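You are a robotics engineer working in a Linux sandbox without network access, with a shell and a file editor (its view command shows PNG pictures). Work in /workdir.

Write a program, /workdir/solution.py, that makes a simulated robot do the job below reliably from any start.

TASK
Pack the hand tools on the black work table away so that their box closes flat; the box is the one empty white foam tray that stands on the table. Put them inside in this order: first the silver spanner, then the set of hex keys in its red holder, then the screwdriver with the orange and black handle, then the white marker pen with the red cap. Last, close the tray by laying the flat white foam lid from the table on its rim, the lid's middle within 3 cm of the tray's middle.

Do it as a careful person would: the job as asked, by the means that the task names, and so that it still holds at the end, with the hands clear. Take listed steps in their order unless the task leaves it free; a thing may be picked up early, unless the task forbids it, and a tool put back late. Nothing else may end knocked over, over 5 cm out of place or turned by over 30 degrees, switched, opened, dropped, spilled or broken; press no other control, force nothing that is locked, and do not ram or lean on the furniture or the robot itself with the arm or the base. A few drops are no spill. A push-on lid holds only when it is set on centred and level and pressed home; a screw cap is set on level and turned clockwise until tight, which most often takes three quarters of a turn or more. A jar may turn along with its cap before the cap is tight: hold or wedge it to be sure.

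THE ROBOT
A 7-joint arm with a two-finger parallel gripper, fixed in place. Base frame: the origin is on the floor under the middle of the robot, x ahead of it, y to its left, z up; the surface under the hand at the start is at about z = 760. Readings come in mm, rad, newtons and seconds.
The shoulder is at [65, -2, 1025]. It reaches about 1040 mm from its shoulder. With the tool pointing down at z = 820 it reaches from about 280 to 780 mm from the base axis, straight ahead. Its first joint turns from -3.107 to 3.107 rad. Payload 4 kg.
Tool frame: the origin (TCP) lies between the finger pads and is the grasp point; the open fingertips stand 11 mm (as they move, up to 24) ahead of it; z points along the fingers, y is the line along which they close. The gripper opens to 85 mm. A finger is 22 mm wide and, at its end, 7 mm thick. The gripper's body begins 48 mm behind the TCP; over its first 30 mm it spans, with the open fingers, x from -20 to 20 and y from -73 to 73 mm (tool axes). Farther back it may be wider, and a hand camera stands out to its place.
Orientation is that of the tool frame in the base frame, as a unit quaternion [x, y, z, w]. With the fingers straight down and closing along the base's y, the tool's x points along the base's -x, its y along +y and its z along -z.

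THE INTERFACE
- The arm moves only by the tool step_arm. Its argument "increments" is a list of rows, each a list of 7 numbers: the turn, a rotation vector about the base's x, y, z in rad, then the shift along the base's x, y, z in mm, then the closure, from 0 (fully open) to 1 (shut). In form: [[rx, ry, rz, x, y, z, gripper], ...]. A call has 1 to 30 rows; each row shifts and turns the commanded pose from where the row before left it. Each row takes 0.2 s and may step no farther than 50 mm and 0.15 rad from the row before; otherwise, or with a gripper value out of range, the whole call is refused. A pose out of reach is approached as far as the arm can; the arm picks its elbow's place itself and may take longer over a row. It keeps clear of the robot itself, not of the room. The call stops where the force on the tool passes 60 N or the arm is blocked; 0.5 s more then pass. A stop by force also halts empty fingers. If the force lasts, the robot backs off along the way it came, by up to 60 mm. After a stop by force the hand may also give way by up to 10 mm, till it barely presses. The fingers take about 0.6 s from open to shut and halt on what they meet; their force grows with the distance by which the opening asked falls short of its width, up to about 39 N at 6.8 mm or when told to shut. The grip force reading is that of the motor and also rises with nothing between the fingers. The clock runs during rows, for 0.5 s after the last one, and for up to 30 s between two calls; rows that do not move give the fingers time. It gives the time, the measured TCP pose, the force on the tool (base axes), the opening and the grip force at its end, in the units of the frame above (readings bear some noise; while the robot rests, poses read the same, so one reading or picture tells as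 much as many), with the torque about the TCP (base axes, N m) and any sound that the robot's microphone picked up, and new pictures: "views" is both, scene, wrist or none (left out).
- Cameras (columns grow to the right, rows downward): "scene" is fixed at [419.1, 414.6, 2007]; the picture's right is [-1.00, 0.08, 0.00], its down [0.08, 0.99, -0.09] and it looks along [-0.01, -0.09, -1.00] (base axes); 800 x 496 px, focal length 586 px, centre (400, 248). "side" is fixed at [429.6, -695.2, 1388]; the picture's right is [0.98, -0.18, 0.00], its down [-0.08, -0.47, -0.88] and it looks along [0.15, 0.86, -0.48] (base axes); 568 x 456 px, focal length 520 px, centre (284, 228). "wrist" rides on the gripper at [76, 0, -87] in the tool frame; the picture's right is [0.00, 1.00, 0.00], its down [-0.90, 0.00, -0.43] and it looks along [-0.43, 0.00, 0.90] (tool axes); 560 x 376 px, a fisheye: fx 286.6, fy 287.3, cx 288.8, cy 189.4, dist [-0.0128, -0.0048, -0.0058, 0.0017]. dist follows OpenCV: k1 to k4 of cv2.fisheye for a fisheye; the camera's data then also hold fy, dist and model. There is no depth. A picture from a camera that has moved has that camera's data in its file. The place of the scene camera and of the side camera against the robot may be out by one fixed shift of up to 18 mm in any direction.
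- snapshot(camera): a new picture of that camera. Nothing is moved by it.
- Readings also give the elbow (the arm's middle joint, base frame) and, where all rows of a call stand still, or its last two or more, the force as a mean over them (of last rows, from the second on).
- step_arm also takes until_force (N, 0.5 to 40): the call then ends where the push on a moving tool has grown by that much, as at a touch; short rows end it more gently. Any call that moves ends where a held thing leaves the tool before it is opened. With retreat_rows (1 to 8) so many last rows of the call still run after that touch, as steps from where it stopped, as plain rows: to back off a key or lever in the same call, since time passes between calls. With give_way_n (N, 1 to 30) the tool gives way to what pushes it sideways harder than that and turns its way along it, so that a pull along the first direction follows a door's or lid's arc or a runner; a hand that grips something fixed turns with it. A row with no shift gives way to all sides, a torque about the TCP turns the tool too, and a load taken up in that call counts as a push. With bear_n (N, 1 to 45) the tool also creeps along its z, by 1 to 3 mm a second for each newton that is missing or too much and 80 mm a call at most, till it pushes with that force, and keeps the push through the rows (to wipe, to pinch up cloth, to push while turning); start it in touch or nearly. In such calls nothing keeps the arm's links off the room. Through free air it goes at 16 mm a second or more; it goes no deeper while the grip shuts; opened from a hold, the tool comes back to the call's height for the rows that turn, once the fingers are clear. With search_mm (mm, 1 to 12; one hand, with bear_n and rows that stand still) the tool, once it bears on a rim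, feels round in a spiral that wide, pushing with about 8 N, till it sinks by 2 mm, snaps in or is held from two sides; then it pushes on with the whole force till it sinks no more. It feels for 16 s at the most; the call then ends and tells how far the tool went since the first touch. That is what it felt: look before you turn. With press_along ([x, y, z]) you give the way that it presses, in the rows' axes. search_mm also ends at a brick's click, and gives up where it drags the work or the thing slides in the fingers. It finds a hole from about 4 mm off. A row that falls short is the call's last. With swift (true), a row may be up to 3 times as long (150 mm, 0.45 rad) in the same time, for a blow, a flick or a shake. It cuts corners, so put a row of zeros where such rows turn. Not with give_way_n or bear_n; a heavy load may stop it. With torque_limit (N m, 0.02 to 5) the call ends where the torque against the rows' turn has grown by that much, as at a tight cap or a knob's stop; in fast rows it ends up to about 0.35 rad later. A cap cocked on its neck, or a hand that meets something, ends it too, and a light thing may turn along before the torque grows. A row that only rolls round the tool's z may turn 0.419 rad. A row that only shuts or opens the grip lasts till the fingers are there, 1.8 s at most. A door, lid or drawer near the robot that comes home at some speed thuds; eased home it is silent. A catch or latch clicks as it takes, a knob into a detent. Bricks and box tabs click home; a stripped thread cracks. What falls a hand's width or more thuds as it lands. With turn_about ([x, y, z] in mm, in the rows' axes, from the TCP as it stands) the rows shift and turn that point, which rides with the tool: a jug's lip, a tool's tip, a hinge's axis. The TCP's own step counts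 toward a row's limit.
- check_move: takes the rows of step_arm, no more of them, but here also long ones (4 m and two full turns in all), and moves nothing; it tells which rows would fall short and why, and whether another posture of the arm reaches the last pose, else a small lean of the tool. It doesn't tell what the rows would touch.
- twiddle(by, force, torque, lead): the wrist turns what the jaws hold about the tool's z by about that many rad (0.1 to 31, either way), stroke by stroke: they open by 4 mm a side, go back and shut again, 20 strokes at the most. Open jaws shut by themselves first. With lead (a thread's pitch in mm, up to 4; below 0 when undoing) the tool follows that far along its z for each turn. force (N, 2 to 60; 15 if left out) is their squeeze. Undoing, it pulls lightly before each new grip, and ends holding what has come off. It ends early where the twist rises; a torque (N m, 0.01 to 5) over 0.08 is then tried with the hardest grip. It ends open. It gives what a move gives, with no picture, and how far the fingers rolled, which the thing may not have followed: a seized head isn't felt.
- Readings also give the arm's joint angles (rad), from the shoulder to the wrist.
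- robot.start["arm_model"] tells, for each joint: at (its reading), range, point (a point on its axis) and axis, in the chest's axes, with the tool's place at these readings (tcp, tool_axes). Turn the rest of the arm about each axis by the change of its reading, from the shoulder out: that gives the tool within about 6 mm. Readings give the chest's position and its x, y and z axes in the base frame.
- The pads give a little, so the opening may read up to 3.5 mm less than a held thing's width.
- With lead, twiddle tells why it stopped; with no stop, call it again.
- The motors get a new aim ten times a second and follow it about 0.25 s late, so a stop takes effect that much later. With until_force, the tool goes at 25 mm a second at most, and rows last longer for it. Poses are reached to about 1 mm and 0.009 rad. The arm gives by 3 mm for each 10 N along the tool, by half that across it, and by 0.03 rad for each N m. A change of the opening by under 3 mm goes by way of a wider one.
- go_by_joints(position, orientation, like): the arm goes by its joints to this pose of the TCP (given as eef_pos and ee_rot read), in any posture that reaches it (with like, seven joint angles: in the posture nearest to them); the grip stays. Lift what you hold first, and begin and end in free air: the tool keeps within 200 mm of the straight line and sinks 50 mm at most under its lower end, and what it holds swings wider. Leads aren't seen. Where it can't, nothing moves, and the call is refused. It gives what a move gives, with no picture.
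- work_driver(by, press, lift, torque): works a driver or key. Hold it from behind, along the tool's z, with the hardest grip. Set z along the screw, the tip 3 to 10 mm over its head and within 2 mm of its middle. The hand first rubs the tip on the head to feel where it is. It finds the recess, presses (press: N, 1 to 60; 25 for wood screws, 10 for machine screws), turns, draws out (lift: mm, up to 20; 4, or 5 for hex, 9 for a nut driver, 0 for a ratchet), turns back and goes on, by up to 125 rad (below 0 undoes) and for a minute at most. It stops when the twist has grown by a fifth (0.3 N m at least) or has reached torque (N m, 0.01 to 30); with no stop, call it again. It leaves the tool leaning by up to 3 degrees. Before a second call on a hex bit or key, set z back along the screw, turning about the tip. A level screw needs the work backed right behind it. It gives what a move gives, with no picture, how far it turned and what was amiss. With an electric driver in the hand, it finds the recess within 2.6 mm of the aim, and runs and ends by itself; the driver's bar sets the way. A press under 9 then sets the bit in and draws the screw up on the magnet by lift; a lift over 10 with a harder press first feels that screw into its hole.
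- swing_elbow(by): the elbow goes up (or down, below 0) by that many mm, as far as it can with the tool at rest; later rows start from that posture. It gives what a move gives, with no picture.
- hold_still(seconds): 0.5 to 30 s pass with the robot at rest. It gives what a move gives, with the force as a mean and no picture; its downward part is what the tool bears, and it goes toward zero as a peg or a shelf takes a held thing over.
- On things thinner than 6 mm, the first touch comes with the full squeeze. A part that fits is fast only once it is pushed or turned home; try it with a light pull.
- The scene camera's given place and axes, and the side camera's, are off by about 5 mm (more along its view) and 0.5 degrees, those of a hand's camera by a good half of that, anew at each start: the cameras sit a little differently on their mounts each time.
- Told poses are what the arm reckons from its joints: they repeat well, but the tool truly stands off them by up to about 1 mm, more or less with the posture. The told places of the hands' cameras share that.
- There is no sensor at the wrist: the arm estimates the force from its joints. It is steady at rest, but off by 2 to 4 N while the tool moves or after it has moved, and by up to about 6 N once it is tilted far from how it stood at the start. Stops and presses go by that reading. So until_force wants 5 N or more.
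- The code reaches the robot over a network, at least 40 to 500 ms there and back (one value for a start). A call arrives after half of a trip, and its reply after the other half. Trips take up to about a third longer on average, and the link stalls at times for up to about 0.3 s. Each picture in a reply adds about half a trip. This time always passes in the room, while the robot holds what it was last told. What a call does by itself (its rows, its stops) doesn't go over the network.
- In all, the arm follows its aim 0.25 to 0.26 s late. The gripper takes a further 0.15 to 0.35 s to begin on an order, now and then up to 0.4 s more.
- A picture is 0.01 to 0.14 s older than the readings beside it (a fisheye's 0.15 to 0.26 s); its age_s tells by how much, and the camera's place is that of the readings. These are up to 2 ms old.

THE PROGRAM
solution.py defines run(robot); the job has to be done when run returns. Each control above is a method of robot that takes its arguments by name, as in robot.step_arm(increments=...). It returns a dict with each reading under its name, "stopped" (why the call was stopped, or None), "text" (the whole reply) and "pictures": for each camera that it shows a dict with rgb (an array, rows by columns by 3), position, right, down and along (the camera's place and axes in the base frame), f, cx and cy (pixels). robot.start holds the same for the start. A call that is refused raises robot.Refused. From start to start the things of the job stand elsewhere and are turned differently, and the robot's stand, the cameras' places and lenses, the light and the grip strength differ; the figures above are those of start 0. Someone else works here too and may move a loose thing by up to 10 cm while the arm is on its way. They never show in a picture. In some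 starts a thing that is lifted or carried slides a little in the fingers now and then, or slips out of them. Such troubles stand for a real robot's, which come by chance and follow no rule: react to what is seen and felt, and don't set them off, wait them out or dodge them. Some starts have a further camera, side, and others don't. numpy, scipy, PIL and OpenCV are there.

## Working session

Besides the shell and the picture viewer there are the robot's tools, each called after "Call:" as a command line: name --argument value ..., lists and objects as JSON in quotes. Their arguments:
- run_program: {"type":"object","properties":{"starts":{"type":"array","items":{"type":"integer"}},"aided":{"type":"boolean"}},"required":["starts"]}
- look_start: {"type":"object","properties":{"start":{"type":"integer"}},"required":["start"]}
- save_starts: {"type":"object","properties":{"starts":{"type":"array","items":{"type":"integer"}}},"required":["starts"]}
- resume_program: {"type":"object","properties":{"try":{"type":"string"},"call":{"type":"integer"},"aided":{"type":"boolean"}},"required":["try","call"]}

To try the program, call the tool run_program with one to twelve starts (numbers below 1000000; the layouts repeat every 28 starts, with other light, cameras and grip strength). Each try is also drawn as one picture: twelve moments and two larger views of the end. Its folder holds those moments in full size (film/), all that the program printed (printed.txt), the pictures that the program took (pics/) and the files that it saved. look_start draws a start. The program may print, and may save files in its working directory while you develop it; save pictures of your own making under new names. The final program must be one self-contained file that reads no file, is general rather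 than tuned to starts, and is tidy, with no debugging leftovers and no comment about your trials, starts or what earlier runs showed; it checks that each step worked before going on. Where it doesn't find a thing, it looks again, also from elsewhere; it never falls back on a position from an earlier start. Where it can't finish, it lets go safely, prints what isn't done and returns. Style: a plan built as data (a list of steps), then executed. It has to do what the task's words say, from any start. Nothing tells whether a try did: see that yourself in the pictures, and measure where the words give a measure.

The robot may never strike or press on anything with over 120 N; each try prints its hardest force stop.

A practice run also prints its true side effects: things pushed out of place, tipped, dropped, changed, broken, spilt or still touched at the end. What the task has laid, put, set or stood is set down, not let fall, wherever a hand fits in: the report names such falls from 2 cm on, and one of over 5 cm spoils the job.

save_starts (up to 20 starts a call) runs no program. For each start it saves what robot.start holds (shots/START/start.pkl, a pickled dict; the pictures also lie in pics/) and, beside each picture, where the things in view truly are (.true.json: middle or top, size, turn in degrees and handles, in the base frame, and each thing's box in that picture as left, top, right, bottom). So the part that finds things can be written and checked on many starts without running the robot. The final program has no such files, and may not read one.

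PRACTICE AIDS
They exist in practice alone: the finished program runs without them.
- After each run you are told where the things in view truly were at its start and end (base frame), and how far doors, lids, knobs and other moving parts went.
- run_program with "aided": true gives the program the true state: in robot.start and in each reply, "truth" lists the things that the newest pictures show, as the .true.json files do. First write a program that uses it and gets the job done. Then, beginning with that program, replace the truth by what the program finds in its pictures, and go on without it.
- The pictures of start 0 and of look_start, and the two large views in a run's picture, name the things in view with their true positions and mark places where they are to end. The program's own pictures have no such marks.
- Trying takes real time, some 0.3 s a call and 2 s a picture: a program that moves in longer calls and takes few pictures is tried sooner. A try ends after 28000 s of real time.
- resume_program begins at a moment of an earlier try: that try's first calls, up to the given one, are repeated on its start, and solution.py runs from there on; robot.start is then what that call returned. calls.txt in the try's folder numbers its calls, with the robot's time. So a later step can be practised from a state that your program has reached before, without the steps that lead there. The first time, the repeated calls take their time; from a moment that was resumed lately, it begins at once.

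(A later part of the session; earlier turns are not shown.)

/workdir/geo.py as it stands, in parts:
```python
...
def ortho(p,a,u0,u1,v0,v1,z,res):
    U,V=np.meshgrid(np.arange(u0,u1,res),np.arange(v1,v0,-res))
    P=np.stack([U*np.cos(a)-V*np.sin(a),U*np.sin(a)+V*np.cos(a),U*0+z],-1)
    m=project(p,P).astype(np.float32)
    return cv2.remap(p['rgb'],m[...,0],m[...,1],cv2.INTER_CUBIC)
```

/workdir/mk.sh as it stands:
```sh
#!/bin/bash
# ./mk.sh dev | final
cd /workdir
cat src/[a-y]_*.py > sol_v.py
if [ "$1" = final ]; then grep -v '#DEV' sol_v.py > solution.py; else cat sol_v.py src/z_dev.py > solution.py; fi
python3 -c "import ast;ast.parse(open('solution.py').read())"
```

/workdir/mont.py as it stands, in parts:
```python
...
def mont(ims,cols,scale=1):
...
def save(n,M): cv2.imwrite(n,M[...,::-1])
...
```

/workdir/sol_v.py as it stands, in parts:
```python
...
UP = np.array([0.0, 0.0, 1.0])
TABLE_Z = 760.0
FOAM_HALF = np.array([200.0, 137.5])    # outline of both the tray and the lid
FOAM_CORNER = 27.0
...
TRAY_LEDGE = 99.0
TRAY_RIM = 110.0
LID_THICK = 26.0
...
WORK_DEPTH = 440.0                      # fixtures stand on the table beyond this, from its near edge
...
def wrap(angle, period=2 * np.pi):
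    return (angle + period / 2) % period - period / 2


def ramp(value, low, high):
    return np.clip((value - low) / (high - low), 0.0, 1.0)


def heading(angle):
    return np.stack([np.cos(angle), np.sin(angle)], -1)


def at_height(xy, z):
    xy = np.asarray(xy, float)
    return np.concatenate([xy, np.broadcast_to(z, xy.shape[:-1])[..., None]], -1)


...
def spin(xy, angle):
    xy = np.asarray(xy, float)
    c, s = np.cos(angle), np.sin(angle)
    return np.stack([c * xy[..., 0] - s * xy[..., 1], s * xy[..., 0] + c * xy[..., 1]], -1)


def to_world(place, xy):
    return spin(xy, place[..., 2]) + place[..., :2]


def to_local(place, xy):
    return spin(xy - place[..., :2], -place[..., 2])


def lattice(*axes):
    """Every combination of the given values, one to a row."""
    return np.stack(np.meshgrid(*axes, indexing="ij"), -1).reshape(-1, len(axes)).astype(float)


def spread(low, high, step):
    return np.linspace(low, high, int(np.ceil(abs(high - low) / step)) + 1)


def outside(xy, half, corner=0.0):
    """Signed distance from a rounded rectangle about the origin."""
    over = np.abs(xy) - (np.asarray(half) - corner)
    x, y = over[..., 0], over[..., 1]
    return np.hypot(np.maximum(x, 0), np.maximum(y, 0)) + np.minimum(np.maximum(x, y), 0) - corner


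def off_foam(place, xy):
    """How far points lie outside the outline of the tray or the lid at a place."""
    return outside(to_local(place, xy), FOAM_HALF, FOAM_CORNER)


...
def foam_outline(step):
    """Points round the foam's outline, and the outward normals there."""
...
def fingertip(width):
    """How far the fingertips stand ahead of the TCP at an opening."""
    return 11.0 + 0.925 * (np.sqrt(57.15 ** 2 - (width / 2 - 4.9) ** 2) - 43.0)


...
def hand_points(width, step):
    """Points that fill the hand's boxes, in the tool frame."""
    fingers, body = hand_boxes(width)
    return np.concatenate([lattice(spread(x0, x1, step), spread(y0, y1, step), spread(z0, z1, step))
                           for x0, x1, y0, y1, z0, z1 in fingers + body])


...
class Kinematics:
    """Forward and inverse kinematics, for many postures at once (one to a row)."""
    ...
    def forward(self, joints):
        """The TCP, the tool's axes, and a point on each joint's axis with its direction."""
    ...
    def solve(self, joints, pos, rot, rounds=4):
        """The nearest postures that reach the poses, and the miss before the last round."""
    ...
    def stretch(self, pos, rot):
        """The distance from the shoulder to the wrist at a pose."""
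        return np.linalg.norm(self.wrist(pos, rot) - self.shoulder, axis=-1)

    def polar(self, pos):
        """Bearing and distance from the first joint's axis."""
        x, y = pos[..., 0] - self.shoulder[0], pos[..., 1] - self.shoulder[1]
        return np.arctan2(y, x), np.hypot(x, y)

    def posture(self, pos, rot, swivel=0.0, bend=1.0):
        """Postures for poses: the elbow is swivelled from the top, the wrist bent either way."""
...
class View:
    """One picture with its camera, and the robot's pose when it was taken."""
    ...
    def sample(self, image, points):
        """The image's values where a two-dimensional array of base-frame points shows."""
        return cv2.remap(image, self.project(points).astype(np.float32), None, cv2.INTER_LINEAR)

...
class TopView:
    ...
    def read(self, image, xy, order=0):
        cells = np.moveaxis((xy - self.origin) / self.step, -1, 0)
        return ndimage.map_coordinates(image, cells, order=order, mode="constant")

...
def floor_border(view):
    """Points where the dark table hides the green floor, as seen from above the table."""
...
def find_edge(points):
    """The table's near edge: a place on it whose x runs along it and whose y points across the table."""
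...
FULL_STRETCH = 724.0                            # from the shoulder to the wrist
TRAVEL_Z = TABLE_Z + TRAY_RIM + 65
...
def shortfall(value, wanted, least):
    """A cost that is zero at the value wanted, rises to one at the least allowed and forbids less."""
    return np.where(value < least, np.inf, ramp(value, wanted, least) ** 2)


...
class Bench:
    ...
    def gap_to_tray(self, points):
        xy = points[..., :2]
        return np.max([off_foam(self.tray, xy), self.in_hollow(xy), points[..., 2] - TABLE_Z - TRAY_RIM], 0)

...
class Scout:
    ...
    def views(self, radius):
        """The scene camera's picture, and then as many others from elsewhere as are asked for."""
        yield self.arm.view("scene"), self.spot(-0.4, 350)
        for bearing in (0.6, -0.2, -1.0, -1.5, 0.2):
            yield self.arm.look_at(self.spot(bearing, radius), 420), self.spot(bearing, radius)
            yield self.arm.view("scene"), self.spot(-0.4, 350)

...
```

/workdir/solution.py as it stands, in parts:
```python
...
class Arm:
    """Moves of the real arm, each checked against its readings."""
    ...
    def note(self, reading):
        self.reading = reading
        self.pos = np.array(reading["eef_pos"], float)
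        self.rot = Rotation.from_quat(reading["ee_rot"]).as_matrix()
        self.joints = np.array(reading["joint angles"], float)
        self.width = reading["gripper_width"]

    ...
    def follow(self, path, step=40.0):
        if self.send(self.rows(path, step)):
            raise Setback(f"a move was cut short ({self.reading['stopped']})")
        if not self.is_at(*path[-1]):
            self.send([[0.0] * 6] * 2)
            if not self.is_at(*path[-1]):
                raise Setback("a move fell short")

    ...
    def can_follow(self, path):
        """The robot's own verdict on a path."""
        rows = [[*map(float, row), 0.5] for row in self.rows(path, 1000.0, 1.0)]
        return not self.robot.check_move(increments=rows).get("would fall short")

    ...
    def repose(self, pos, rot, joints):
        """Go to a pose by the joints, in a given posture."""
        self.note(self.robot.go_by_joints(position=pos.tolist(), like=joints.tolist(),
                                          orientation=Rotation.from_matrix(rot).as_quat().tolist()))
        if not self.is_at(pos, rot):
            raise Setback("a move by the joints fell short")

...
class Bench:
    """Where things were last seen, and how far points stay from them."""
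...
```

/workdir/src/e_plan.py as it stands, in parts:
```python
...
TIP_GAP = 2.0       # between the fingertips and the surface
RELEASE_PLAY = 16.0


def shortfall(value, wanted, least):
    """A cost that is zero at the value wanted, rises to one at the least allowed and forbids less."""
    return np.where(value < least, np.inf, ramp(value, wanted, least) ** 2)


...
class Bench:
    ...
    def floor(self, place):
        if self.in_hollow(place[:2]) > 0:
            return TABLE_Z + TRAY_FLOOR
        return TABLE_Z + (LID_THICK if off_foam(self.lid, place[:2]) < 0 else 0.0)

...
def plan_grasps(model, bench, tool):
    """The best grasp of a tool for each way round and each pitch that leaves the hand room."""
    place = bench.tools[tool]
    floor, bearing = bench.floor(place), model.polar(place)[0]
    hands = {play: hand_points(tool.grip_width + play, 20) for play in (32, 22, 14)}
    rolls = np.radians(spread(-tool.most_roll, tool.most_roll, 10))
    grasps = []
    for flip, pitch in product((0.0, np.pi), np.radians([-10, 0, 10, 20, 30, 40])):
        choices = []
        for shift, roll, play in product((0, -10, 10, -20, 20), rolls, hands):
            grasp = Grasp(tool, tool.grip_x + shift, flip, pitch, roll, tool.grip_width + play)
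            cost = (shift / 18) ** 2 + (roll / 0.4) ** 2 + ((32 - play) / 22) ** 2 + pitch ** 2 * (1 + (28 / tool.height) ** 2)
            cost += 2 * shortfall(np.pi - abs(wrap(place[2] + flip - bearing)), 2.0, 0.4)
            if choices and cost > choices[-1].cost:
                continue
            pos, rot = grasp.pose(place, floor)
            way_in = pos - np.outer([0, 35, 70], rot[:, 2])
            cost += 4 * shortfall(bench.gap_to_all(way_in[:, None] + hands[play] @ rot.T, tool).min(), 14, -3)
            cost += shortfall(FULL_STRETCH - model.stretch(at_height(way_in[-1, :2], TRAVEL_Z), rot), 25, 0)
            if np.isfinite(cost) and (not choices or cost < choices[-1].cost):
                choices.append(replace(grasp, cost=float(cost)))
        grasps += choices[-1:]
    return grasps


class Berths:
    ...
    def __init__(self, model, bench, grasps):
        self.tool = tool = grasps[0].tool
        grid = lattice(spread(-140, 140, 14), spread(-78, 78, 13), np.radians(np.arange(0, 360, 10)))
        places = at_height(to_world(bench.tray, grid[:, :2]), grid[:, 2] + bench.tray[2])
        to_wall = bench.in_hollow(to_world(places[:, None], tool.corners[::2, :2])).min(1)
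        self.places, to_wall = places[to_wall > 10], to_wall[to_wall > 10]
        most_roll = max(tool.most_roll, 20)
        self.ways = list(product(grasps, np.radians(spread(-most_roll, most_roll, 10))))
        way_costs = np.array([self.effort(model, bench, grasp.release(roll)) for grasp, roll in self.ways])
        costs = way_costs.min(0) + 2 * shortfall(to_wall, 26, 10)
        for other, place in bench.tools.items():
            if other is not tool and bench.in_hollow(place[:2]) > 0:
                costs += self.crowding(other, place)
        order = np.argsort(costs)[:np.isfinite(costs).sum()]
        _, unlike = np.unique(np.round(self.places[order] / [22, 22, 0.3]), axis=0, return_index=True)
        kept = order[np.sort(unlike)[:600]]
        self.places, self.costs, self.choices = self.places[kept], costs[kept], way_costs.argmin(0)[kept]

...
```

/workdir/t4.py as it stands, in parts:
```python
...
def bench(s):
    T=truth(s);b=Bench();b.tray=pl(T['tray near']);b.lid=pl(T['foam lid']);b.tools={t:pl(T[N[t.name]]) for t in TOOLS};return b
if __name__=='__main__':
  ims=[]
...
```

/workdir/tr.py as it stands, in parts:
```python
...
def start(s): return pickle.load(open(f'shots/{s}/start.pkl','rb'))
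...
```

View /workdir/v/a.png

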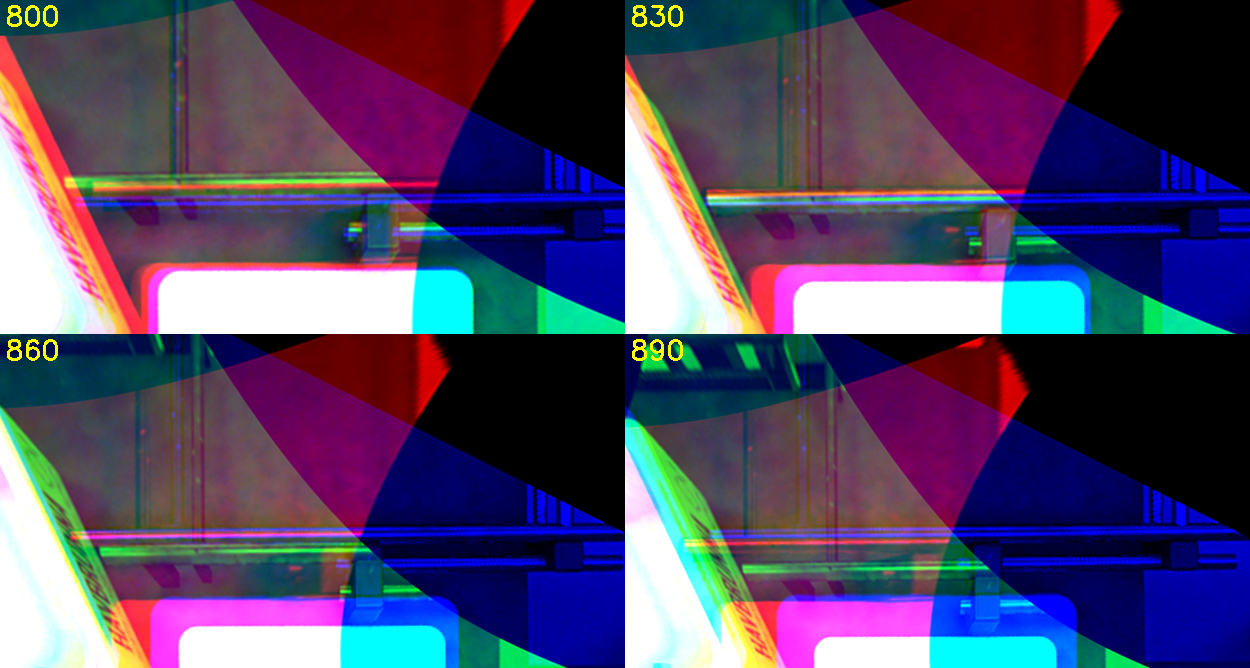

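```bash
cd /workdir && cat > src/f_lid.py <<'E'
# ---------------------------------------------------------------- planning for the lid

LID_ON_TABLE_Z = TABLE_Z + LID_THICK / 2
LID_ON_RIM_Z = LID_ON_TABLE_Z + TRAY_RIM
LID_CARRY_Z = LID_ON_RIM_Z + 32
LID_OPENING = 58.0
LID_RELEASE = 44.0


@dataclass
class LidMoves:
    """Ways to bring the lid onto the tray, one to a row of each array."""
    source: np.ndarray      # the lid's place when it is taken
    target: np.ndarray      # and when it is laid, off centre to leave the lower finger room
    grip: np.ndarray        # the TCP and the fingers' direction, as a place in the lid's frame
    side: np.ndarray        # the outward direction of the gripped side, in the lid's frame
    upright: np.ndarray     # 1 with the tool's y up, -1 with it down
    cost: np.ndarray
    joints: np.ndarray      # the posture at the first pose

    def __getitem__(self, chosen):
        return LidMoves(*(values[chosen] for values in vars(self).values()))

    def pose(self, lid, z, back=0.0):
        """The hand's pose with the lid at a place and height, drawn back from the gripped side."""
        xy = to_world(lid, self.grip[..., :2] + back * heading(self.side))
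        along = at_height(heading(lid[..., 2] + self.grip[..., 2]), 0.0)
        across = np.multiply.outer(self.upright, UP)
        return at_height(xy, z), np.stack([np.cross(across, along), across, along], -1)

    def way_in(self):
        return [self.pose(self.source, z, 65) for z in spread(TRAVEL_Z + 50, LID_ON_TABLE_Z, 55)]

    def way_over(self, model):
        """Straight up with the lid, then round the base till it is above the tray."""
        ends = []
        for lid in (self.source, self.target):
            bearing, radius = model.polar(lid)
            ends.append(np.array([bearing, radius, wrap(lid[..., 2] + self.grip[..., 2] - bearing)]))
        path = [self.pose(self.source, z) for z in spread(LID_ON_TABLE_Z, LID_CARRY_Z, 50)[1:]]
        for bearing, radius, slant in np.linspace(*ends, 17)[1:]:
            middle = model.shoulder[:2] + radius[..., None] * heading(bearing)
            path.append(self.pose(at_height(middle, bearing + slant - self.grip[..., 2]), LID_CARRY_Z))
        return path

    def way_out(self):
        return [self.pose(self.target, z, 48) for z in spread(LID_ON_RIM_Z, TRAVEL_Z + 70, 45)]

    def whole_way(self, model):
        return (self.way_in() + [self.pose(self.source, LID_ON_TABLE_Z)] + self.way_over(model)
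                + [self.pose(self.target, LID_ON_RIM_Z)] + self.way_out())


def draw_lid_moves(bench, chance, count, slide_cost):
    """Random grips on the lid, each with the slide over the table's edge that it needs."""
    quarter = chance.integers(4, size=count)
    side, slant = quarter * np.pi / 2, np.radians(chance.uniform(-45, 45, count))
    bite = np.minimum(14, 33 * np.cos(slant) - 19.5 * np.abs(np.sin(slant)) - 4)
    tips = bite + fingertip(LID_THICK) * np.cos(slant) + 11 * np.abs(np.sin(slant))
    along = chance.uniform(-1, 1, count) * (FOAM_HALF[1 - quarter % 2] - 50)
    grip = at_height(spin(np.column_stack([FOAM_HALF[quarter % 2] - bite, along]), side), side + np.pi + slant)
    upright = np.where(np.abs(slant) > 0.35, -np.sign(slant), chance.choice([-1.0, 1.0], count))

    tip_corners = to_world(grip[:, None], lattice([fingertip(LID_THICK)], [-11, 11]))
    overhang = -bench.depth(to_world(bench.lid, tip_corners)).max(1)
    slid = (overhang < 11) | (chance.random(count) < 0.4)
    slide = slid[:, None] * np.column_stack([chance.normal(0, 150, count), overhang - 28])
    source = bench.lid + at_height(spin(slide, bench.edge[2]), 0.0)
    yaw = bench.tray[2] + np.pi * chance.integers(2, size=count)
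    target = at_height(bench.tray[:2] + (tips + 9)[:, None] * heading(yaw + side), yaw)

    ahead, aside = to_local(grip, np.zeros(2)).T
    cost = ((ahead / 220) ** 2 + (aside / 110) ** 2 + slant ** 2 + slid * slide_cost + (slide[:, 0] / 200) ** 2
            + shortfall(bench.depth(source[:, :2]), 60, 40) + shortfall(FOAM_HALF[0] * 3 - np.abs(slide[:, 0]), 1, 0))
    return LidMoves(source, target, grip, side, upright, cost, np.zeros((count, 7)))[np.isfinite(cost)]


def room_for_arm(model, bench, pos, rot, joints):
    """How far the level hand and the arm stay from the table, its fixtures, the tray and the base."""
    def off_table(points):
        depth, z = bench.depth(points[..., :2]), points[..., 2] - TABLE_Z
        return np.minimum(np.maximum(-depth, z - 30), np.maximum(WORK_DEPTH - depth, z - TRAY_LEDGE))

    hand = pos[:, None] + hand_points(LID_RELEASE, 200) @ rot.swapaxes(1, 2)
    elbow, wrist = model.forward(joints)[2][:, [3, 5]].swapaxes(0, 1)
    links = np.concatenate([np.linspace(elbow, wrist, 5), [wrist + 100 * rot[..., 2]]]).swapaxes(0, 1)
    off_base = model.polar(links)[1] - np.where(links[..., 2] < TABLE_Z + 60, 215, 110)
    by_links = np.min([off_table(links), bench.gap_to_tray(links), off_base], 0).min(1) - 55
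    return np.min([off_table(hand).min(1), bench.gap_to_tray(hand).min(1) + 2, by_links], 0)


def plan_lid_moves(model, bench, chance, slide_cost):
    """The ways to bring the lid over that the arm can follow from end to end, the best first."""
    moves = draw_lid_moves(bench, chance, 40000, slide_cost)
    for pos, rot in (moves.way_in()[-1], moves.pose(moves.target, LID_ON_RIM_Z)):
        moves.cost += shortfall(FULL_STRETCH - model.stretch(pos, rot), 50, 10)
    moves = moves[np.isfinite(moves.cost)][:3000]
    outline = to_world(bench.lid, foam_outline(30)[0])
    slides = np.linspace(0, moves.source[:, :2] - bench.lid[:2], 5)
    to_tray = off_foam(bench.tray, slides[:, :, None] + outline).min(2)
    moves = moves[to_tray.min(0) > np.minimum(to_tray[0], 15) - 1]

    count = len(moves.cost)
    swivel = chance.normal(0, 0.5, count)
    moves.joints = model.posture(*moves.way_in()[0], swivel, chance.choice([-1.0, 1.0], count))[0]
    joints, margin, room = moves.joints, np.full(count, np.inf), np.full(count, np.inf)
    for pos, rot in moves.whole_way(model):
        before = joints
        joints, miss = model.solve(joints, pos, rot)
        smooth = (miss < 3) & (np.abs(joints - before).max(1) < 0.6)
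        margin = np.minimum(margin, np.where(smooth, model.margin(joints), 0.0))
        room = np.minimum(room, room_for_arm(model, bench, pos, rot, joints))
    moves.cost += 0.3 * swivel ** 2 + 3 * shortfall(margin, 0.35, 0.06) + shortfall(room, 11, 6)
    return moves[np.argsort(moves.cost)[:np.isfinite(moves.cost).sum()]]


E
sed -i 's/ + shortfall(FOAM_HALF\[0\] \* 3 - np.abs(slide\[:, 0\]), 1, 0))/)/' src/f_lid.py
./mk.sh; cat > t5.py <<'E'
from t4 import *
for s in range(28):
    b=bench(s);d=start(s);k=Kinematics(d);t0=time.time()
    e=find_edge(np.concatenate([floor_border(View(d['pictures'][c],d,k)) for c in ('wrist',)]))
    a=b.lid[2]; 
    v=350 if e is None else round(np.hypot(*e[:2])/50)*50
    b.edge=np.array([*(heading(a+np.pi/2)*v),a])
    M=plan_lid_moves(k,b,np.random.default_rng(0),1.0)
    if not len(M.cost): print(s,v,'NONE');continue
    m=M[0]
    print(s,v,e is None,len(M.cost),'cost %.1f %.1f'%(m.cost,M.cost[min(10,len(M.cost)-1)]),'src',to_local(b.edge,m.source[:2]).round(),'du',round(to_local(b.edge,m.source[:2])[0]-to_local(b.edge,b.lid[:2])[0]),'grip',m.grip[:2].round(),'slant %.0f'%np.degrees(wrap(m.grip[2]-m.side-np.pi)),m.upright,'turn %.0f'%np.degrees(wrap(m.target[2]-m.source[2])),m.joints.round(1),round(time.time()-t0,1))
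E
python3 t5.py
```

```text
0 350 False 149 cost 3.2 3.8 src [396.  75.] du -136 grip [  34. -128.] slant 39 -1.0 turn 0 [-1.1  1.2 -0.5  1.3  2.4 -1.8 -2.4] 2.2
1 350 True 606 cost 2.2 2.5 src [433.  70.] du -122 grip [  42. -124.] slant 24 -1.0 turn 2 [-1.2  1.1 -0.5  1.4  2.3 -1.7 -2.3] 2.1
2 350 False 501 cost 2.1 2.5 src [400.  71.] du -74 grip [  39. -125.] slant 33 -1.0 turn 1 [-1.2  1.1 -0.5  1.4 -0.7  1.8  0.8] 2.2
3 350 NONE
4 350 True 287 cost 1.9 2.2 src [330.  71.] du -6 grip [  59. -125.] slant 33 -1.0 turn 0 [-1.2  1.1 -0.4  1.6  2.4 -1.7 -2.2] 2.2
5 350 True 7 cost 3.3 8.7 src [646.  74.] du 127 grip [-112. -128.] slant -38 1.0 turn 96 [-1.3  0.9 -0.5  2.3 -2.1  1.3 -1.3] 0.5
6 350 False 233 cost 2.3 3.1 src [355.  70.] du -85 grip [ 100. -124.] slant 32 -1.0 turn -2 [-1.2  1.2 -0.6  1.3 -0.7  1.7  0.7] 2.2
7 350 True 7 cost 3.6 6.5 src [668.  74.] du 201 grip [-118. -127.] slant -37 1.0 turn 98 [-0.9  0.9  0.1  2.3  1.1 -1.6  1.5] 0.5
8 400 False 291 cost 2.5 3.5 src [424.  70.] du -99 grip [  64. -124.] slant 32 -1.0 turn 0 [-1.   1.2 -0.4  1.2  2.3 -1.8 -2.4] 2.1
9 350 False 166 cost 2.8 3.3 src [276.  79.] du -108 grip [  27. -132.] slant 44 -1.0 turn 0 [-1.2  1.  -0.5  1.7  2.5 -1.7 -2.2] 2.2
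10 350 True 522 cost 1.4 1.5 src [455.  71.] du 21 grip [ -19. -124.] slant -8 -1.0 turn 64 [-1.4  0.9 -0.4  2.1  1.8 -1.3 -1.8] 1.9
11 300 False 35 cost 3.9 4.6 src [312.  73.] du -255 grip [  92. -127.] slant 37 -1.0 turn 2 [-1.3  1.2 -0.6  1.4  2.6 -1.8 -2.4] 2.1
12 350 False 108 cost 2.3 2.9 src [336.  74.] du -64 grip [  71. -128.] slant 38 -1.0 turn 0 [-1.1  1.1 -0.5  1.4  2.4 -1.8 -2.3] 1.4
13 350 True 102 cost 3.8 4.6 src [712.  72.] du 114 grip [  51. -126.] slant -35 1.0 turn 0 [-0.5  1.2  0.8  1.5  0.7 -1.7  0.7] 2.1
14 350 True 45 cost 2.1 3.3 src [555.  70.] du 141 grip [ -44. -123.] slant -27 1.0 turn 89 [-1.1  0.9 -0.1  2.2 -1.8  1.5 -1.6] 1.1
15 350 True 514 cost 1.9 2.1 src [504.  70.] du -27 grip [ -17. -124.] slant 11 1.0 turn -4 [-1.1  1.  -0.2  1.6  2.  -1.6  1. ] 2.1
16 300 NONE
17 300 False 7 cost 6.0 9.2 src [623.  77.] du -5 grip [  49. -130.] slant -42 1.0 turn 0 [-1.3  1.2  0.9  1.8  0.7 -1.9  0.7] 1.9
18 350 False 69 cost 2.9 3.8 src [360.  70.] du -57 grip [ 105. -124.] slant 33 -1.0 turn -2 [-1.1  1.2 -0.4  1.3 -0.8  1.8  0.8] 1.5
19 350 True 20 cost 4.1 5.5 src [326.  77.] du -227 grip [  21. -130.] slant 42 -1.0 turn -40 [-1.1  1.1 -0.5  1.6  2.5 -1.7 -2.2] 2.1
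20 350 True 893 cost 1.6 1.8 src [505.  70.] du -11 grip [  13. -124.] slant 21 -1.0 turn 10 [-1.2  1.2 -0.4  1.3 -0.9  1.7  0.8] 2.1
21 350 True 327 cost 2.0 2.5 src [346.  70.] du -83 grip [  56. -124.] slant 32 -1.0 turn 5 [-1.2  1.1 -0.5  1.5  2.4 -1.7 -2.3] 2.1
22 300 False 88 cost 2.1 2.7 src [509.  70.] du 121 grip [ -74. -123.] slant -17 1.0 turn 84 [-1.8  1.  -0.7  2.2  1.9 -1.   1.4] 1.2
23 350 True 143 cost 3.4 4.1 src [396.  75.] du -136 grip [  34. -128.] slant 39 -1.0 turn 0 [-1.2  1.2 -0.6  1.3 -0.6  1.8  0.7] 2.3
24 350 NONE
25 300 False 272 cost 1.7 1.9 src [684.  70.] du 46 grip [ -78. -123.] slant -26 1.0 turn 86 [-1.2  0.9 -0.2  1.8  1.5 -1.4  1.2] 0.9
26 350 False 453 cost 1.7 2.0 src [439.  70.] du -17 grip [  62. -124.] slant 24 -1.0 turn 8 [-1.2  1.2 -0.5  1.3  2.3 -1.7 -2.4] 2.3
27 300 False 18 cost 3.2 5.1 src [384.  72.] du -22 grip [  93. -126.] slant 35 -1.0 turn 0 [-1.3  1.4 -1.   1.1 -0.4  1.8  0.4] 1.3
```

```bash
cd /workdir && python3 - <<'E'
p='src/e_plan.py';s=open(p).read()
s=s.replace('''RELEASE_PLAY = 16.0
''','''RELEASE_PLAY = 14.0
FORBIDDEN = 1000.0  # the cost of what cannot be done
''').replace("return np.where(value < least, np.inf, ramp(value, wanted, least) ** 2)","return (np.maximum(wanted - value, 0) / (wanted - least)) ** 2 + FORBIDDEN * (value < least)")
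s=s.replace("if np.isfinite(cost) and (not choices or cost < choices[-1].cost):","if cost < (choices[-1].cost if choices else FORBIDDEN):").replace("np.isfinite(costs).sum()","(costs < FORBIDDEN).sum()")
open(p,'w').write(s)
p='src/f_lid.py';s=open(p).read()
a=s.index("def draw_lid_moves");b=s.index("def room_for_arm");c=s.index("def plan_lid_moves")
s=s[:a]+s[b:c]+'''def lid_moves(model, bench, choices, slide_cost):
    """Work out and rate the moves for rows of nine free choices, each from -1 to 1."""
    quarter, along, slant, upright, slid, sideways, half_turn, swivel, bend = choices.T
    quarter = np.floor(2 * quarter).astype(int)
    side, slant = quarter * np.pi / 2, slant * np.pi / 4
    bite = np.minimum(14, 33 * np.cos(slant) - 19.5 * np.abs(np.sin(slant)) - 4)    # keeps the knuckles off the lid
    grip_xy = np.column_stack([FOAM_HALF[quarter % 2] - bite, along * (FOAM_HALF[1 - quarter % 2] - 45)])
    grip = at_height(spin(grip_xy, side), side + np.pi + slant)
    upright = np.copysign(1.0, np.where(np.abs(slant) > 0.35, -slant, upright))     # and the camera

    tips = to_world(grip[:, None], lattice([fingertip(LID_THICK)], [-11, 11]))
    overhang = -bench.depth(to_world(bench.lid, tips)).max(1)
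    slid = (overhang < 11) | (slid > 0)
    slide = slid[:, None] * np.column_stack([450 * sideways * np.abs(sideways), overhang - 28])
    source = bench.lid + at_height(spin(slide, bench.edge[2]), 0.0)
    yaw = bench.tray[2] + np.pi * (half_turn > 0)
    off_centre = 9 - outside(tips, FOAM_HALF * (quarter[:, None, None] % 2 == [0, 1]) + 999 * (quarter[:, None, None] % 2 != [0, 1])).min(1)
    off_centre = 9 + bite + fingertip(LID_THICK) * np.cos(slant) + 11 * np.abs(np.sin(slant))
    target = at_height(bench.tray[:2] + off_centre[:, None] * heading(yaw + side), yaw)

    ahead, aside = to_local(grip, np.zeros(2)).T
    to_tray = off_foam(bench.tray, to_world(np.linspace(bench.lid, source, 5)[:, :, None], foam_outline(30)[0])).min(2)
    cost = ((ahead / 220) ** 2 + (aside / 110) ** 2 + slant ** 2 + 0.5 * swivel ** 2
            + slid * slide_cost + (slide[:, 0] / 220) ** 2 + shortfall(bench.depth(source[:, :2]), 60, 40)
            + shortfall(to_tray.min(0) - np.minimum(to_tray[0], 20), 0, -5))
    moves = LidMoves(source, target, grip, side, upright, cost, None)
    moves.joints = model.posture(*moves.way_in()[0], 1.4 * swivel, np.copysign(1.0, bend))[0]

    joints, worst = moves.joints, np.full((4, len(choices)), np.inf)
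    for pos, rot in moves.whole_way(model):
        before = joints
        joints, miss = model.solve(joints, pos, rot)
        worst = np.minimum(worst, [model.margin(joints), FULL_STRETCH - model.stretch(pos, rot),
                                   -np.abs(joints - before).max(1) - miss / 10, room_for_arm(model, bench, pos, rot, joints)])
    margin, spare, calm, room = worst
    moves.cost += 3 * shortfall(margin, 0.35, 0.05) + shortfall(spare, 50, 5) + shortfall(calm, -0.3, -0.7) + shortfall(room, 11, 6)
    return moves


def plan_lid_moves(model, bench, chance, slide_cost):
    """Ways to bring the lid over that the arm can follow from end to end, the best first."""
    choices = chance.uniform(-1, 1, (4000, 9))
    for scatter in (0.3, 0.2, 0.1):
        leaders = choices[np.argsort(lid_moves(model, bench, choices, slide_cost).cost)[:60]]
        variants = np.repeat(leaders, 20, 0) + chance.normal(0, scatter, (20 * len(leaders), 9))
        choices = np.concatenate([leaders, np.clip(variants, -1, 0.999)])
    moves = lid_moves(model, bench, choices, slide_cost)
    return moves[np.argsort(moves.cost)[:(moves.cost < FORBIDDEN).sum()]]


'''
s='\n'.join(l for l in s.split('\n') if '999 * (quarter' not in l)
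open(p,'w').write(s)
E
./mk.sh; cat > t5.py <<'E'
from t4 import *;import sys
def edge(s,b):
    d=start(s);v=View(d['pictures']['scene'],d,Kinematics(d));a=b.lid[2]
    us,vs=np.arange(-500,600,5.),np.arange(200,500,5.)
    P=at_height(spin(lattice(us,vs),a),760).reshape(len(us),len(vs),3)
    g=v.sample(v.green,P).mean(0);e=round(vs[2:-2][np.argmax(g[:-4]-g[4:])]/50)*50
    return e,np.array([*(heading(a+np.pi/2)*e),a])
if __name__=='__main__':
  for s in map(int,sys.argv[1:]):
    b=bench(s);k=Kinematics(start(s));t0=time.time();v,b.edge=edge(s,b)
    M=plan_lid_moves(k,b,np.random.default_rng(0),1.0)
    if not len(M.cost): print(s,v,'NONE');continue
    m=M[0];q=m.joints[None];mg=[]
    for p,r in m.whole_way(k): q=k.solve(q,p,r)[0];mg.append(k.margin(q)[0])
    print(s,v,len(M.cost),'cost %.1f'%m.cost,'src',to_local(b.edge,m.source[:2]).round(),'grip',m.grip[:2].round(),'slant %.0f'%np.degrees(wrap(m.grip[2]-m.side-np.pi)),'aside %.0f'%to_local(m.grip,np.zeros(2))[1],'turn %.0f'%np.degrees(wrap(m.target[2]-m.source[2])),'margin %.2f@%d'%(min(mg),np.argmin(mg)),round(time.time()-t0))
E
export OMP_NUM_THREADS=1; python3 t5.py $(seq 0 13) > /tmp/a & python3 t5.py $(seq 14 27) > /tmp/b; wait; cat /tmp/a /tmp/b
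```

```text
0 350 868 cost 2.6 src [389.  71.] grip [  85. -125.] slant 34 aside 1 turn 0 margin 0.26@0 6
1 350 922 cost 1.9 src [486.  70.] grip [  42. -124.] slant 25 aside -13 turn 2 margin 0.27@29 5
2 350 888 cost 2.0 src [427.  70.] grip [  68. -124.] slant 30 aside -3 turn 1 margin 0.27@29 5
3 350 480 cost 4.6 src [864.  45.] grip [-186.  -92.] slant 24 aside 9 turn 101 margin 0.26@0 6
4 350 999 cost 1.8 src [317.  70.] grip [  77. -124.] slant 32 aside -1 turn 0 margin 0.33@29 6
5 350 745 cost 3.1 src [715.  78.] grip [-122. -131.] slant -43 aside -0 turn 96 margin 0.32@0 6
6 350 932 cost 2.3 src [364.  70.] grip [  98. -124.] slant 33 aside 16 turn -2 margin 0.28@29 6
7 350 807 cost 3.6 src [712.  79.] grip [-117. -132.] slant -45 aside 9 turn 98 margin 0.30@0 6
8 400 801 cost 2.4 src [425.  73.] grip [  41. -126.] slant 36 aside -42 turn 0 margin 0.26@29 5
9 350 940 cost 2.3 src [325.  76.] grip [  74. -129.] slant 41 aside -29 turn 0 margin 0.28@0 5
10 350 995 cost 1.3 src [437.  71.] grip [ -11. -124.] slant -8 aside 5 turn 64 margin 0.38@0 5
11 300 860 cost 3.2 src [406.  73.] grip [  65. -126.] slant 36 aside -21 turn 2 margin 0.21@29 5
12 350 821 cost 2.1 src [356.  72.] grip [  89. -126.] slant 35 aside 1 turn 0 margin 0.29@0 5
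13 350 785 cost 3.2 src [767.  75.] grip [  -4. -129.] slant -40 aside 80 turn 0 margin 0.28@2 5
14 300 786 cost 2.3 src [555.  70.] grip [ -90. -124.] slant -22 aside -38 turn 89 margin 0.31@8 6
15 400 1029 cost 1.7 src [530.  71.] grip [ -21. -124.] slant 7 aside -36 turn -4 margin 0.27@29 5
16 300 7 cost 7.4 src [315.  79.] grip [ -53. -132.] slant 45 aside -131 turn -31 margin 0.06@19 5
17 300 737 cost 3.6 src [750.  78.] grip [ -25. -130.] slant -42 aside 69 turn 0 margin 0.19@18 6
18 350 674 cost 2.5 src [363.  76.] grip [  62. -129.] slant 40 aside -34 turn -2 margin 0.24@29 6
19 350 275 cost 3.6 src [347.  79.] grip [  37. -132.] slant 45 aside -66 turn -40 margin 0.25@0 6
20 350 965 cost 1.5 src [492.  70.] grip [  37. -124.] slant 19 aside -4 turn 10 margin 0.35@29 6
21 400 956 cost 1.8 src [385.  70.] grip [  75. -124.] slant 30 aside 2 turn 5 margin 0.32@0 6
22 300 775 cost 2.1 src [545.  70.] grip [ -67. -124.] slant -19 aside -24 turn 84 margin 0.36@0 6
23 350 831 cost 3.0 src [408.  72.] grip [  83. -125.] slant 34 aside -2 turn 0 margin 0.19@29 5
24 400 163 cost 5.4 src [874.  44.] grip [-186.  -92.] slant 28 aside -6 turn 115 margin 0.36@0 6
25 300 899 cost 1.7 src [645.  70.] grip [ -79. -124.] slant -27 aside -14 turn 86 margin 0.49@26 5
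26 350 973 cost 1.7 src [454.  70.] grip [  63. -124.] slant 24 aside 8 turn 8 margin 0.33@29 5
27 300 552 cost 2.8 src [366.  76.] grip [  73. -129.] slant 40 aside -29 turn 0 margin 0.23@29 6
```

```bash
cd /workdir && python3 - <<'E'
p='src/f_lid.py';s=open(p).read()
a=s.index('    """Work out and rate');b=s.index("    upright = np.copysign")
s=s[:a]+'''    """Work out and rate the moves for rows of eight free choices, each from -1 to 1."""
    around, slant, upright, slid, sideways, half_turn, swivel, bend = choices.T
    rim, normals = (values[((around + 1) / 2 * len(values)).astype(int)] for values in foam_outline(2))
    side, slant = np.arctan2(normals[:, 1], normals[:, 0]), slant * np.pi / 4
    bite = np.minimum(14, 33 * np.cos(slant) - 19.5 * np.abs(np.sin(slant)) - 4)    # keeps the knuckles off the lid
    grip = at_height(rim - bite[:, None] * normals, side + np.pi + slant)
'''+s[b:]
s=s.replace("(4000, 9)","(4000, 8)").replace("len(leaders), 9)","len(leaders), 8)")
s=s.replace('''    to_tray = off_foam(bench.tray, to_world(np.lin''','''    pad = to_world(grip[:, None], lattice(spread(-14, 23, 6), spread(-11, 11, 6)))
    pad_share = ramp(outside(pad, FOAM_HALF, FOAM_CORNER), 0, -6).mean(1)
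    to_tray = off_foam(bench.tray, to_world(np.lin''').replace("+ slant ** 2 + 0.5","+ shortfall(pad_share, 1.0, 0.55) + 0.5")
s=s.replace("for scatter in (0.3, 0.2, 0.1):","for scatter in (0.4, 0.25, 0.12):").replace("(20 * len(leaders), 8))","(20 * len(leaders), 8)) * [0.15, 1, 1, 1, 1, 1, 1, 1]")
open(p,'w').write(s)
E
./mk.sh
export OMP_NUM_THREADS=1; python3 t5.py 0 3 5 7 11 13 > /tmp/a & python3 t5.py 16 17 19 23 24 27 > /tmp/b; wait; cat /tmp/a /tmp/b
cat > t3.py <<'E'
from sol_v import *;from vw import views;from geo import ortho;from mont import *
ims=[]
for d in ('007_start24','007_start0'):
  V={n:p for n,c,p,r,T in views('runs/'+d)}
  for n in (12,):
    im=ortho(V[n],-np.pi/4,0,1400,-300,1000,760,2.5)
    for u in range(0,1400,200):cv2.putText(im,str(u),(int(u/2.5),510),0,.5,(255,0,0));cv2.line(im,(int(u/2.5),480),(int(u/2.5),520),(255,0,0))
    ims.append(im)
save('v/a.png',mont(ims,2))
E
python3 t3.py
```

```text
0 350 924 cost 2.3 src [382.  73.] grip [  65. -127.] slant 36 aside -23 turn 0 margin 0.27@0 5
3 350 536 cost 3.5 src [832.  70.] grip [-179. -122.] slant -20 aside -26 turn 101 margin 0.35@0 5
5 350 751 cost 2.9 src [693.  78.] grip [-113. -130.] slant -43 aside 5 turn 96 margin 0.29@0 5
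7 350 693 cost 3.7 src [711.  77.] grip [-145. -130.] slant -42 aside -22 turn 98 margin 0.26@0 5
11 300 822 cost 3.1 src [387.  70.] grip [  99. -124.] slant 31 aside 22 turn 2 margin 0.21@25 5
13 350 904 cost 2.8 src [792.  70.] grip [  11. -124.] slant -33 aside 76 turn 0 margin 0.32@1 5
16 300 5 cost 8.0 src [621.  77.] grip [ 179. -131.] slant -45 aside 220 turn -31 margin 0.15@18 5
17 300 719 cost 3.4 src [747.  80.] grip [   9. -132.] slant -45 aside 100 turn 0 margin 0.23@18 5
19 350 373 cost 3.7 src [333.  76.] grip [  35. -129.] slant 40 aside -56 turn -40 margin 0.20@26 5
23 350 838 cost 2.9 src [382.  73.] grip [  63. -127.] slant 37 aside -25 turn 0 margin 0.20@29 5
24 400 155 cost 4.9 src [868.  49.] grip [-186.  -95.] slant 18 aside 34 turn 115 margin 0.28@4 5
27 300 816 cost 2.7 src [370.  73.] grip [ 101. -127.] slant 36 aside 6 turn 0 margin 0.19@4 5
```

View /workdir/v/a.png

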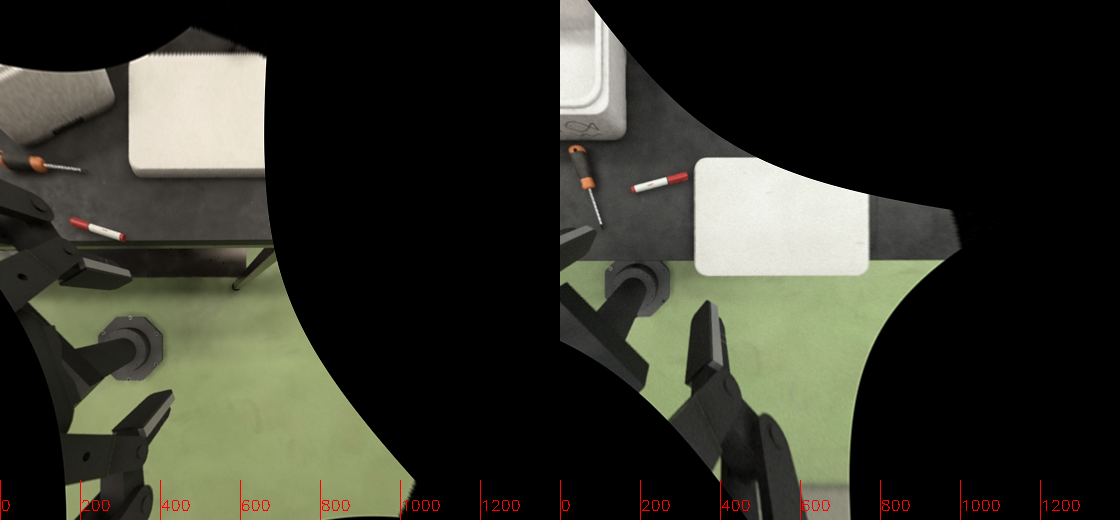

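```bash
cd /workdir && python3 - <<'E'
p='src/f_lid.py';s=open(p).read()
s=s.replace("eight free","nine free").replace("half_turn, swivel, bend = choices.T","half_turn, bulge, swivel, bend = choices.T")
s=s.replace("(4000, 8)","(4000, 9)").replace("(20 * len(leaders), 8)) * [0.15, 1, 1, 1, 1, 1, 1, 1]","(20 * len(leaders), 9)) * ([0.15] + [1] * 8)")
s=s.replace("    cost: np.ndarray\n","    bulge: np.ndarray       # how far the way over swings out from the base\n    cost: np.ndarray\n")
s=s.replace("upright, cost, None)","upright, 90 * (bulge + 1), cost, None)")
s=s.replace('''        for bearing, radius, slant in np.linspace(*ends, 17)[1:]:
            middle = model.shoulder[:2] + radius[..., None] * heading(bearing)''','''        for share in np.linspace(0, 1, 17)[1:]:
            bearing, radius, slant = ends[0] + share * (ends[1] - ends[0])
            middle = model.shoulder[:2] + (radius + self.bulge * np.sin(np.pi * share))[..., None] * heading(bearing)''')
s=s.replace('''    cost = ((ahead''','''    first_radius, last_radius = model.polar(source)[1], model.polar(target)[1]
    bulge = 90 * (bulge + 1)
    cost = ((ahead''').replace("upright, 90 * (bulge + 1), cost","upright, bulge, cost")
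s=s.replace("np.minimum(to_tray[0], 20), 0, -5))","np.minimum(to_tray[0], 20), 0, -5) + shortfall(-first_radius, -720, -850)\n            + (bulge / 200) ** 2 + shortfall(-(first_radius + last_radius) / 2 - bulge, -780, -860))")
open(p,'w').write(s)
E
./mk.sh
export OMP_NUM_THREADS=1; python3 t5.py 0 3 5 7 11 13 > /tmp/a & python3 t5.py 16 17 19 23 24 27 > /tmp/b; wait; cat /tmp/a /tmp/b
```

```text
0 350 955 cost 2.5 src [393.  70.] grip [  93. -124.] slant 31 aside 16 turn 0 margin 0.24@29 5
3 350 7 cost 4.7 src [779.  67.] grip [-182. -120.] slant 5 aside -63 turn 101 margin 0.24@0 5
5 350 47 cost 3.2 src [705.  80.] grip [-119. -132.] slant -45 aside 9 turn 96 margin 0.28@0 5
7 350 65 cost 4.1 src [698.  80.] grip [-135. -132.] slant -45 aside -2 turn 98 margin 0.20@0 5
11 300 784 cost 3.2 src [353.  71.] grip [ 107. -125.] slant 33 aside 21 turn 2 margin 0.27@29 5
13 350 907 cost 2.9 src [415.  73.] grip [  65. -126.] slant 36 aside -21 turn 0 margin 0.22@4 5
16 300 2 cost 7.4 src [220.  79.] grip [ -11. -132.] slant 45 aside -101 turn -31 margin 0.06@19 5
17 300 797 cost 4.1 src [675.  80.] grip [  41. -132.] slant -45 aside 122 turn 0 margin 0.17@26 5
19 350 338 cost 3.7 src [344.  79.] grip [  -9. -132.] slant 45 aside -100 turn -40 margin 0.27@19 5
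23 350 917 cost 2.8 src [395.  73.] grip [  65. -126.] slant 36 aside -22 turn 0 margin 0.19@29 5
24 400 1 cost 7.8 src [552.  72.] grip [ 180. -126.] slant -38 aside 204 turn -65 margin 0.12@0 5
27 300 775 cost 2.6 src [358.  72.] grip [ 123. -125.] slant 34 aside 31 turn 0 margin 0.23@4 5
```

```bash
cd /workdir && cat > t3.py <<'E'
from t5 import *
np.set_printoptions(precision=2,suppress=True,linewidth=200)
pts=foam_outline(2)[0]
for s,x,sl,sw in ((16,40,25,-.3),(24,100,45,-.6)):
    b=bench(s);k=Kinematics(start(s));v,b.edge=edge(s,b)
    ar=np.argmin(np.linalg.norm(pts-[x,-137],axis=1))/len(pts)*2-1
    for ht in(-1,1):
        M=lid_moves(k,b,np.array([[ar,sl/45,-1,1,sw,ht,0,w,1] for w in(-.3,0,.3)]),1)
        if abs(wrap(M.target[0,2]-M.source[0,2]))>1.5:continue
        print(s,M.cost);q=M.joints
        for i,(p,r) in enumerate(M.whole_way(k)):
            q,miss=k.solve(q,p,r)
            if i%2==0 or i==25:print(i,to_local(b.edge,p[0,:2]).round(),round(k.stretch(p,r)[0]),k.margin(q),room_for_arm(k,b,p,r,q).round(),q[1])
E
python3 t3.py
```

```text
16 [4052.99 4037.88 4038.72]
0 [ 488. -119.] 595 [-0.24  0.02  0.25] [141. 141. 141.] [-1.03  1.11  0.    1.27 -1.04  2.02  0.93]
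2 [ 488. -119.] 611 [-0.17  0.08  0.29] [95. 95. 95.] [-1.02  1.31  0.01  1.19 -1.    1.96  1.06]
4 [ 488. -119.] 645 [-0.12  0.11  0.29] [95. 95. 95.] [-1.02  1.54  0.02  1.02 -0.99  1.93  1.11]
6 [488. -54.] 616 [-0.06  0.2   0.41] [30. 30. 30.] [-0.93  1.42 -0.02  1.17 -1.05  1.85  1.09]
8 [488. -54.] 592 [-0.11  0.17  0.4 ] [71. 71. 71.] [-0.94  1.22 -0.03  1.29 -1.07  1.88  1.01]
10 [468.  35.] 549 [0.04 0.36 0.64] [52. 52. 52.] [-0.83  1.17 -0.08  1.47 -1.2   1.69  1.08]
12 [428. 122.] 497 [0.19 0.55 0.87] [52. 52. 52.] [-0.71  1.13 -0.16  1.68 -1.37  1.5   1.21]
14 [365. 199.] 438 [0.32 0.64 0.66] [52. 52. 52.] [-0.59  1.1  -0.26  1.89 -1.61  1.33  1.42]
16 [283. 260.] 377 [0.38 0.44 0.45] [52. 52. 52.] [-0.44  1.12 -0.38  2.09 -1.95  1.27  1.73]
18 [188. 298.] 322 [0.25 0.27 0.27] [52. 52. 52.] [-0.22  1.19 -0.5   2.27 -2.34  1.39  2.07]
20 [ 85. 312.] 287 [0.15 0.16 0.16] [-2. -2. -2.] [ 0.07  1.31 -0.66  2.37 -2.7   1.69  2.34]
22 [-19. 304.] 285 [-0.15  0.    0.08] [-7. -7. -7.] [ 0.41  1.46 -0.86  2.38 -2.99  2.04  2.5 ]
24 [-117.  279.] 318 [-0.47 -0.27 -0.25] [17. 17. 17.] [ 0.74  1.57 -1.04  2.27 -3.18  2.31  2.59]
25 [-117.  279.] 331 [-0.42 -0.27 -0.23] [13. 13. 13.] [ 0.75  1.63 -0.97  2.23 -3.13  2.31  2.55]
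26 [-142.  238.] 320 [-0.5  -0.44 -0.4 ] [20. 20. 20.] [ 0.87  1.68 -1.01  2.26 -3.15  2.48  2.56]
28 [-142.  238.] 293 [-0.63 -0.45 -0.45] [66. 66. 42.] [ 0.86  1.54 -1.21  2.35 -3.3   2.49  2.67]
24 [5078.44 5060.25 5043.96]
0 [ 469. -117.] 647 [-0.32 -0.11  0.07] [141. 141. 141.] [-0.75  1.21  0.    1.   -1.06  2.15  0.8 ]
2 [ 469. -117.] 662 [-0.26 -0.06  0.1 ] [94. 94. 94.] [-0.75  1.41  0.02  0.91 -1.02  2.11  0.91]
4 [ 469. -117.] 693 [-0.21 -0.05  0.07] [94. 94. 94.] [-0.75  1.65  0.03  0.69 -1.02  2.1   0.93]
6 [469. -52.] 683 [-0.16  0.01  0.16] [29. 29. 29.] [-0.66  1.55 -0.02  0.77 -1.08  2.03  0.86]
8 [469. -52.] 661 [-0.2  -0.    0.17] [71. 71. 71.] [-0.67  1.35 -0.03  0.92 -1.09  2.04  0.81]
10 [450.  15.] 616 [-0.03  0.22  0.45] [52. 52. 52.] [-0.61  1.26 -0.05  1.17 -1.19  1.82  0.9 ]
12 [416.  83.] 560 [0.14 0.45 0.74] [52. 52. 52.] [-0.53  1.18 -0.1   1.43 -1.34  1.6   1.03]
14 [366. 147.] 495 [0.29 0.65 0.86] [52. 52. 52.] [-0.44  1.13 -0.18  1.68 -1.57  1.4   1.24]
16 [303. 200.] 430 [0.4  0.61 0.63] [52. 52. 52.] [-0.33  1.11 -0.3   1.92 -1.92  1.28  1.54]
18 [228. 242.] 374 [0.42 0.43 0.44] [36. 36. 36.] [-0.15  1.14 -0.42  2.1  -2.36  1.33  1.88]
20 [147. 270.] 347 [0.15 0.25 0.31] [7. 7. 7.] [ 0.1   1.2  -0.57  2.18 -2.8   1.55  2.13]
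22 [ 62. 288.] 362 [-0.3  -0.13  0.07] [-7. -7. -7.] [ 0.38  1.29 -0.74  2.13 -3.18  1.79  2.27]
24 [-22. 298.] 417 [-0.66 -0.4  -0.09] [17. 17. 17.] [ 0.64  1.36 -0.88  1.94 -3.45  1.96  2.36]
25 [-22. 298.] 427 [-0.64 -0.36 -0.04] [12. 12. 12.] [ 0.65  1.43 -0.84  1.91 -3.41  1.97  2.33]
26 [-66. 278.] 430 [-0.72 -0.41 -0.07] [20. 20. 20.] [ 0.75  1.46 -0.88  1.9  -3.46  2.06  2.34]
28 [-66. 278.] 410 [-0.79 -0.51 -0.18] [66. 66. 66.] [ 0.71  1.3  -1.    1.97 -3.56  2.02  2.43]
```

```bash
cd /workdir && cat > x1.py <<'E'
def run(robot):
    a=Arm(robot);T=robot.T;k=a.model;b=Bench()
    P=lambda t:np.array([t[0],t[1],np.radians(t[3])])
    b.tray=P(T['rim of the white tray']);b.lid=P(T['foam lid']);b.edge=np.array([*(heading(np.pi/4)*300),-np.pi/4])
    pts=foam_outline(2)[0];ar=np.argmin(np.linalg.norm(pts-[40,-137],axis=1))/len(pts)*2-1
    M=lid_moves(k,b,np.array([[ar,25/45,-1,1,-.3,ht,0,.3,-1] for ht in(-1,1)]),1)
    m=M[np.argmin(abs(wrap(M.target[:,2]-M.source[:,2])))]
    a.repose(*m.way_in()[0],m.joints);print(m.joints)
    path=[(p+30*UP,r) for p,r in m.way_over(k)[2:]]
    print(a.can_follow(path));q=a.joints[None]
    for i in range(0,len(path),2):
        for p,r in path[i:i+2]:q=k.solve(q,p,r)[0]
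        print(q[0]);a.follow(path[i:i+2]);print(a.reading['elbow'])
    a.note(robot.swing_elbow(by=300));print(a.reading['elbow'])
E
cat src/[a-h]_*.py x1.py src/z_dev.py > solution.py
```

```text
(no output)
```

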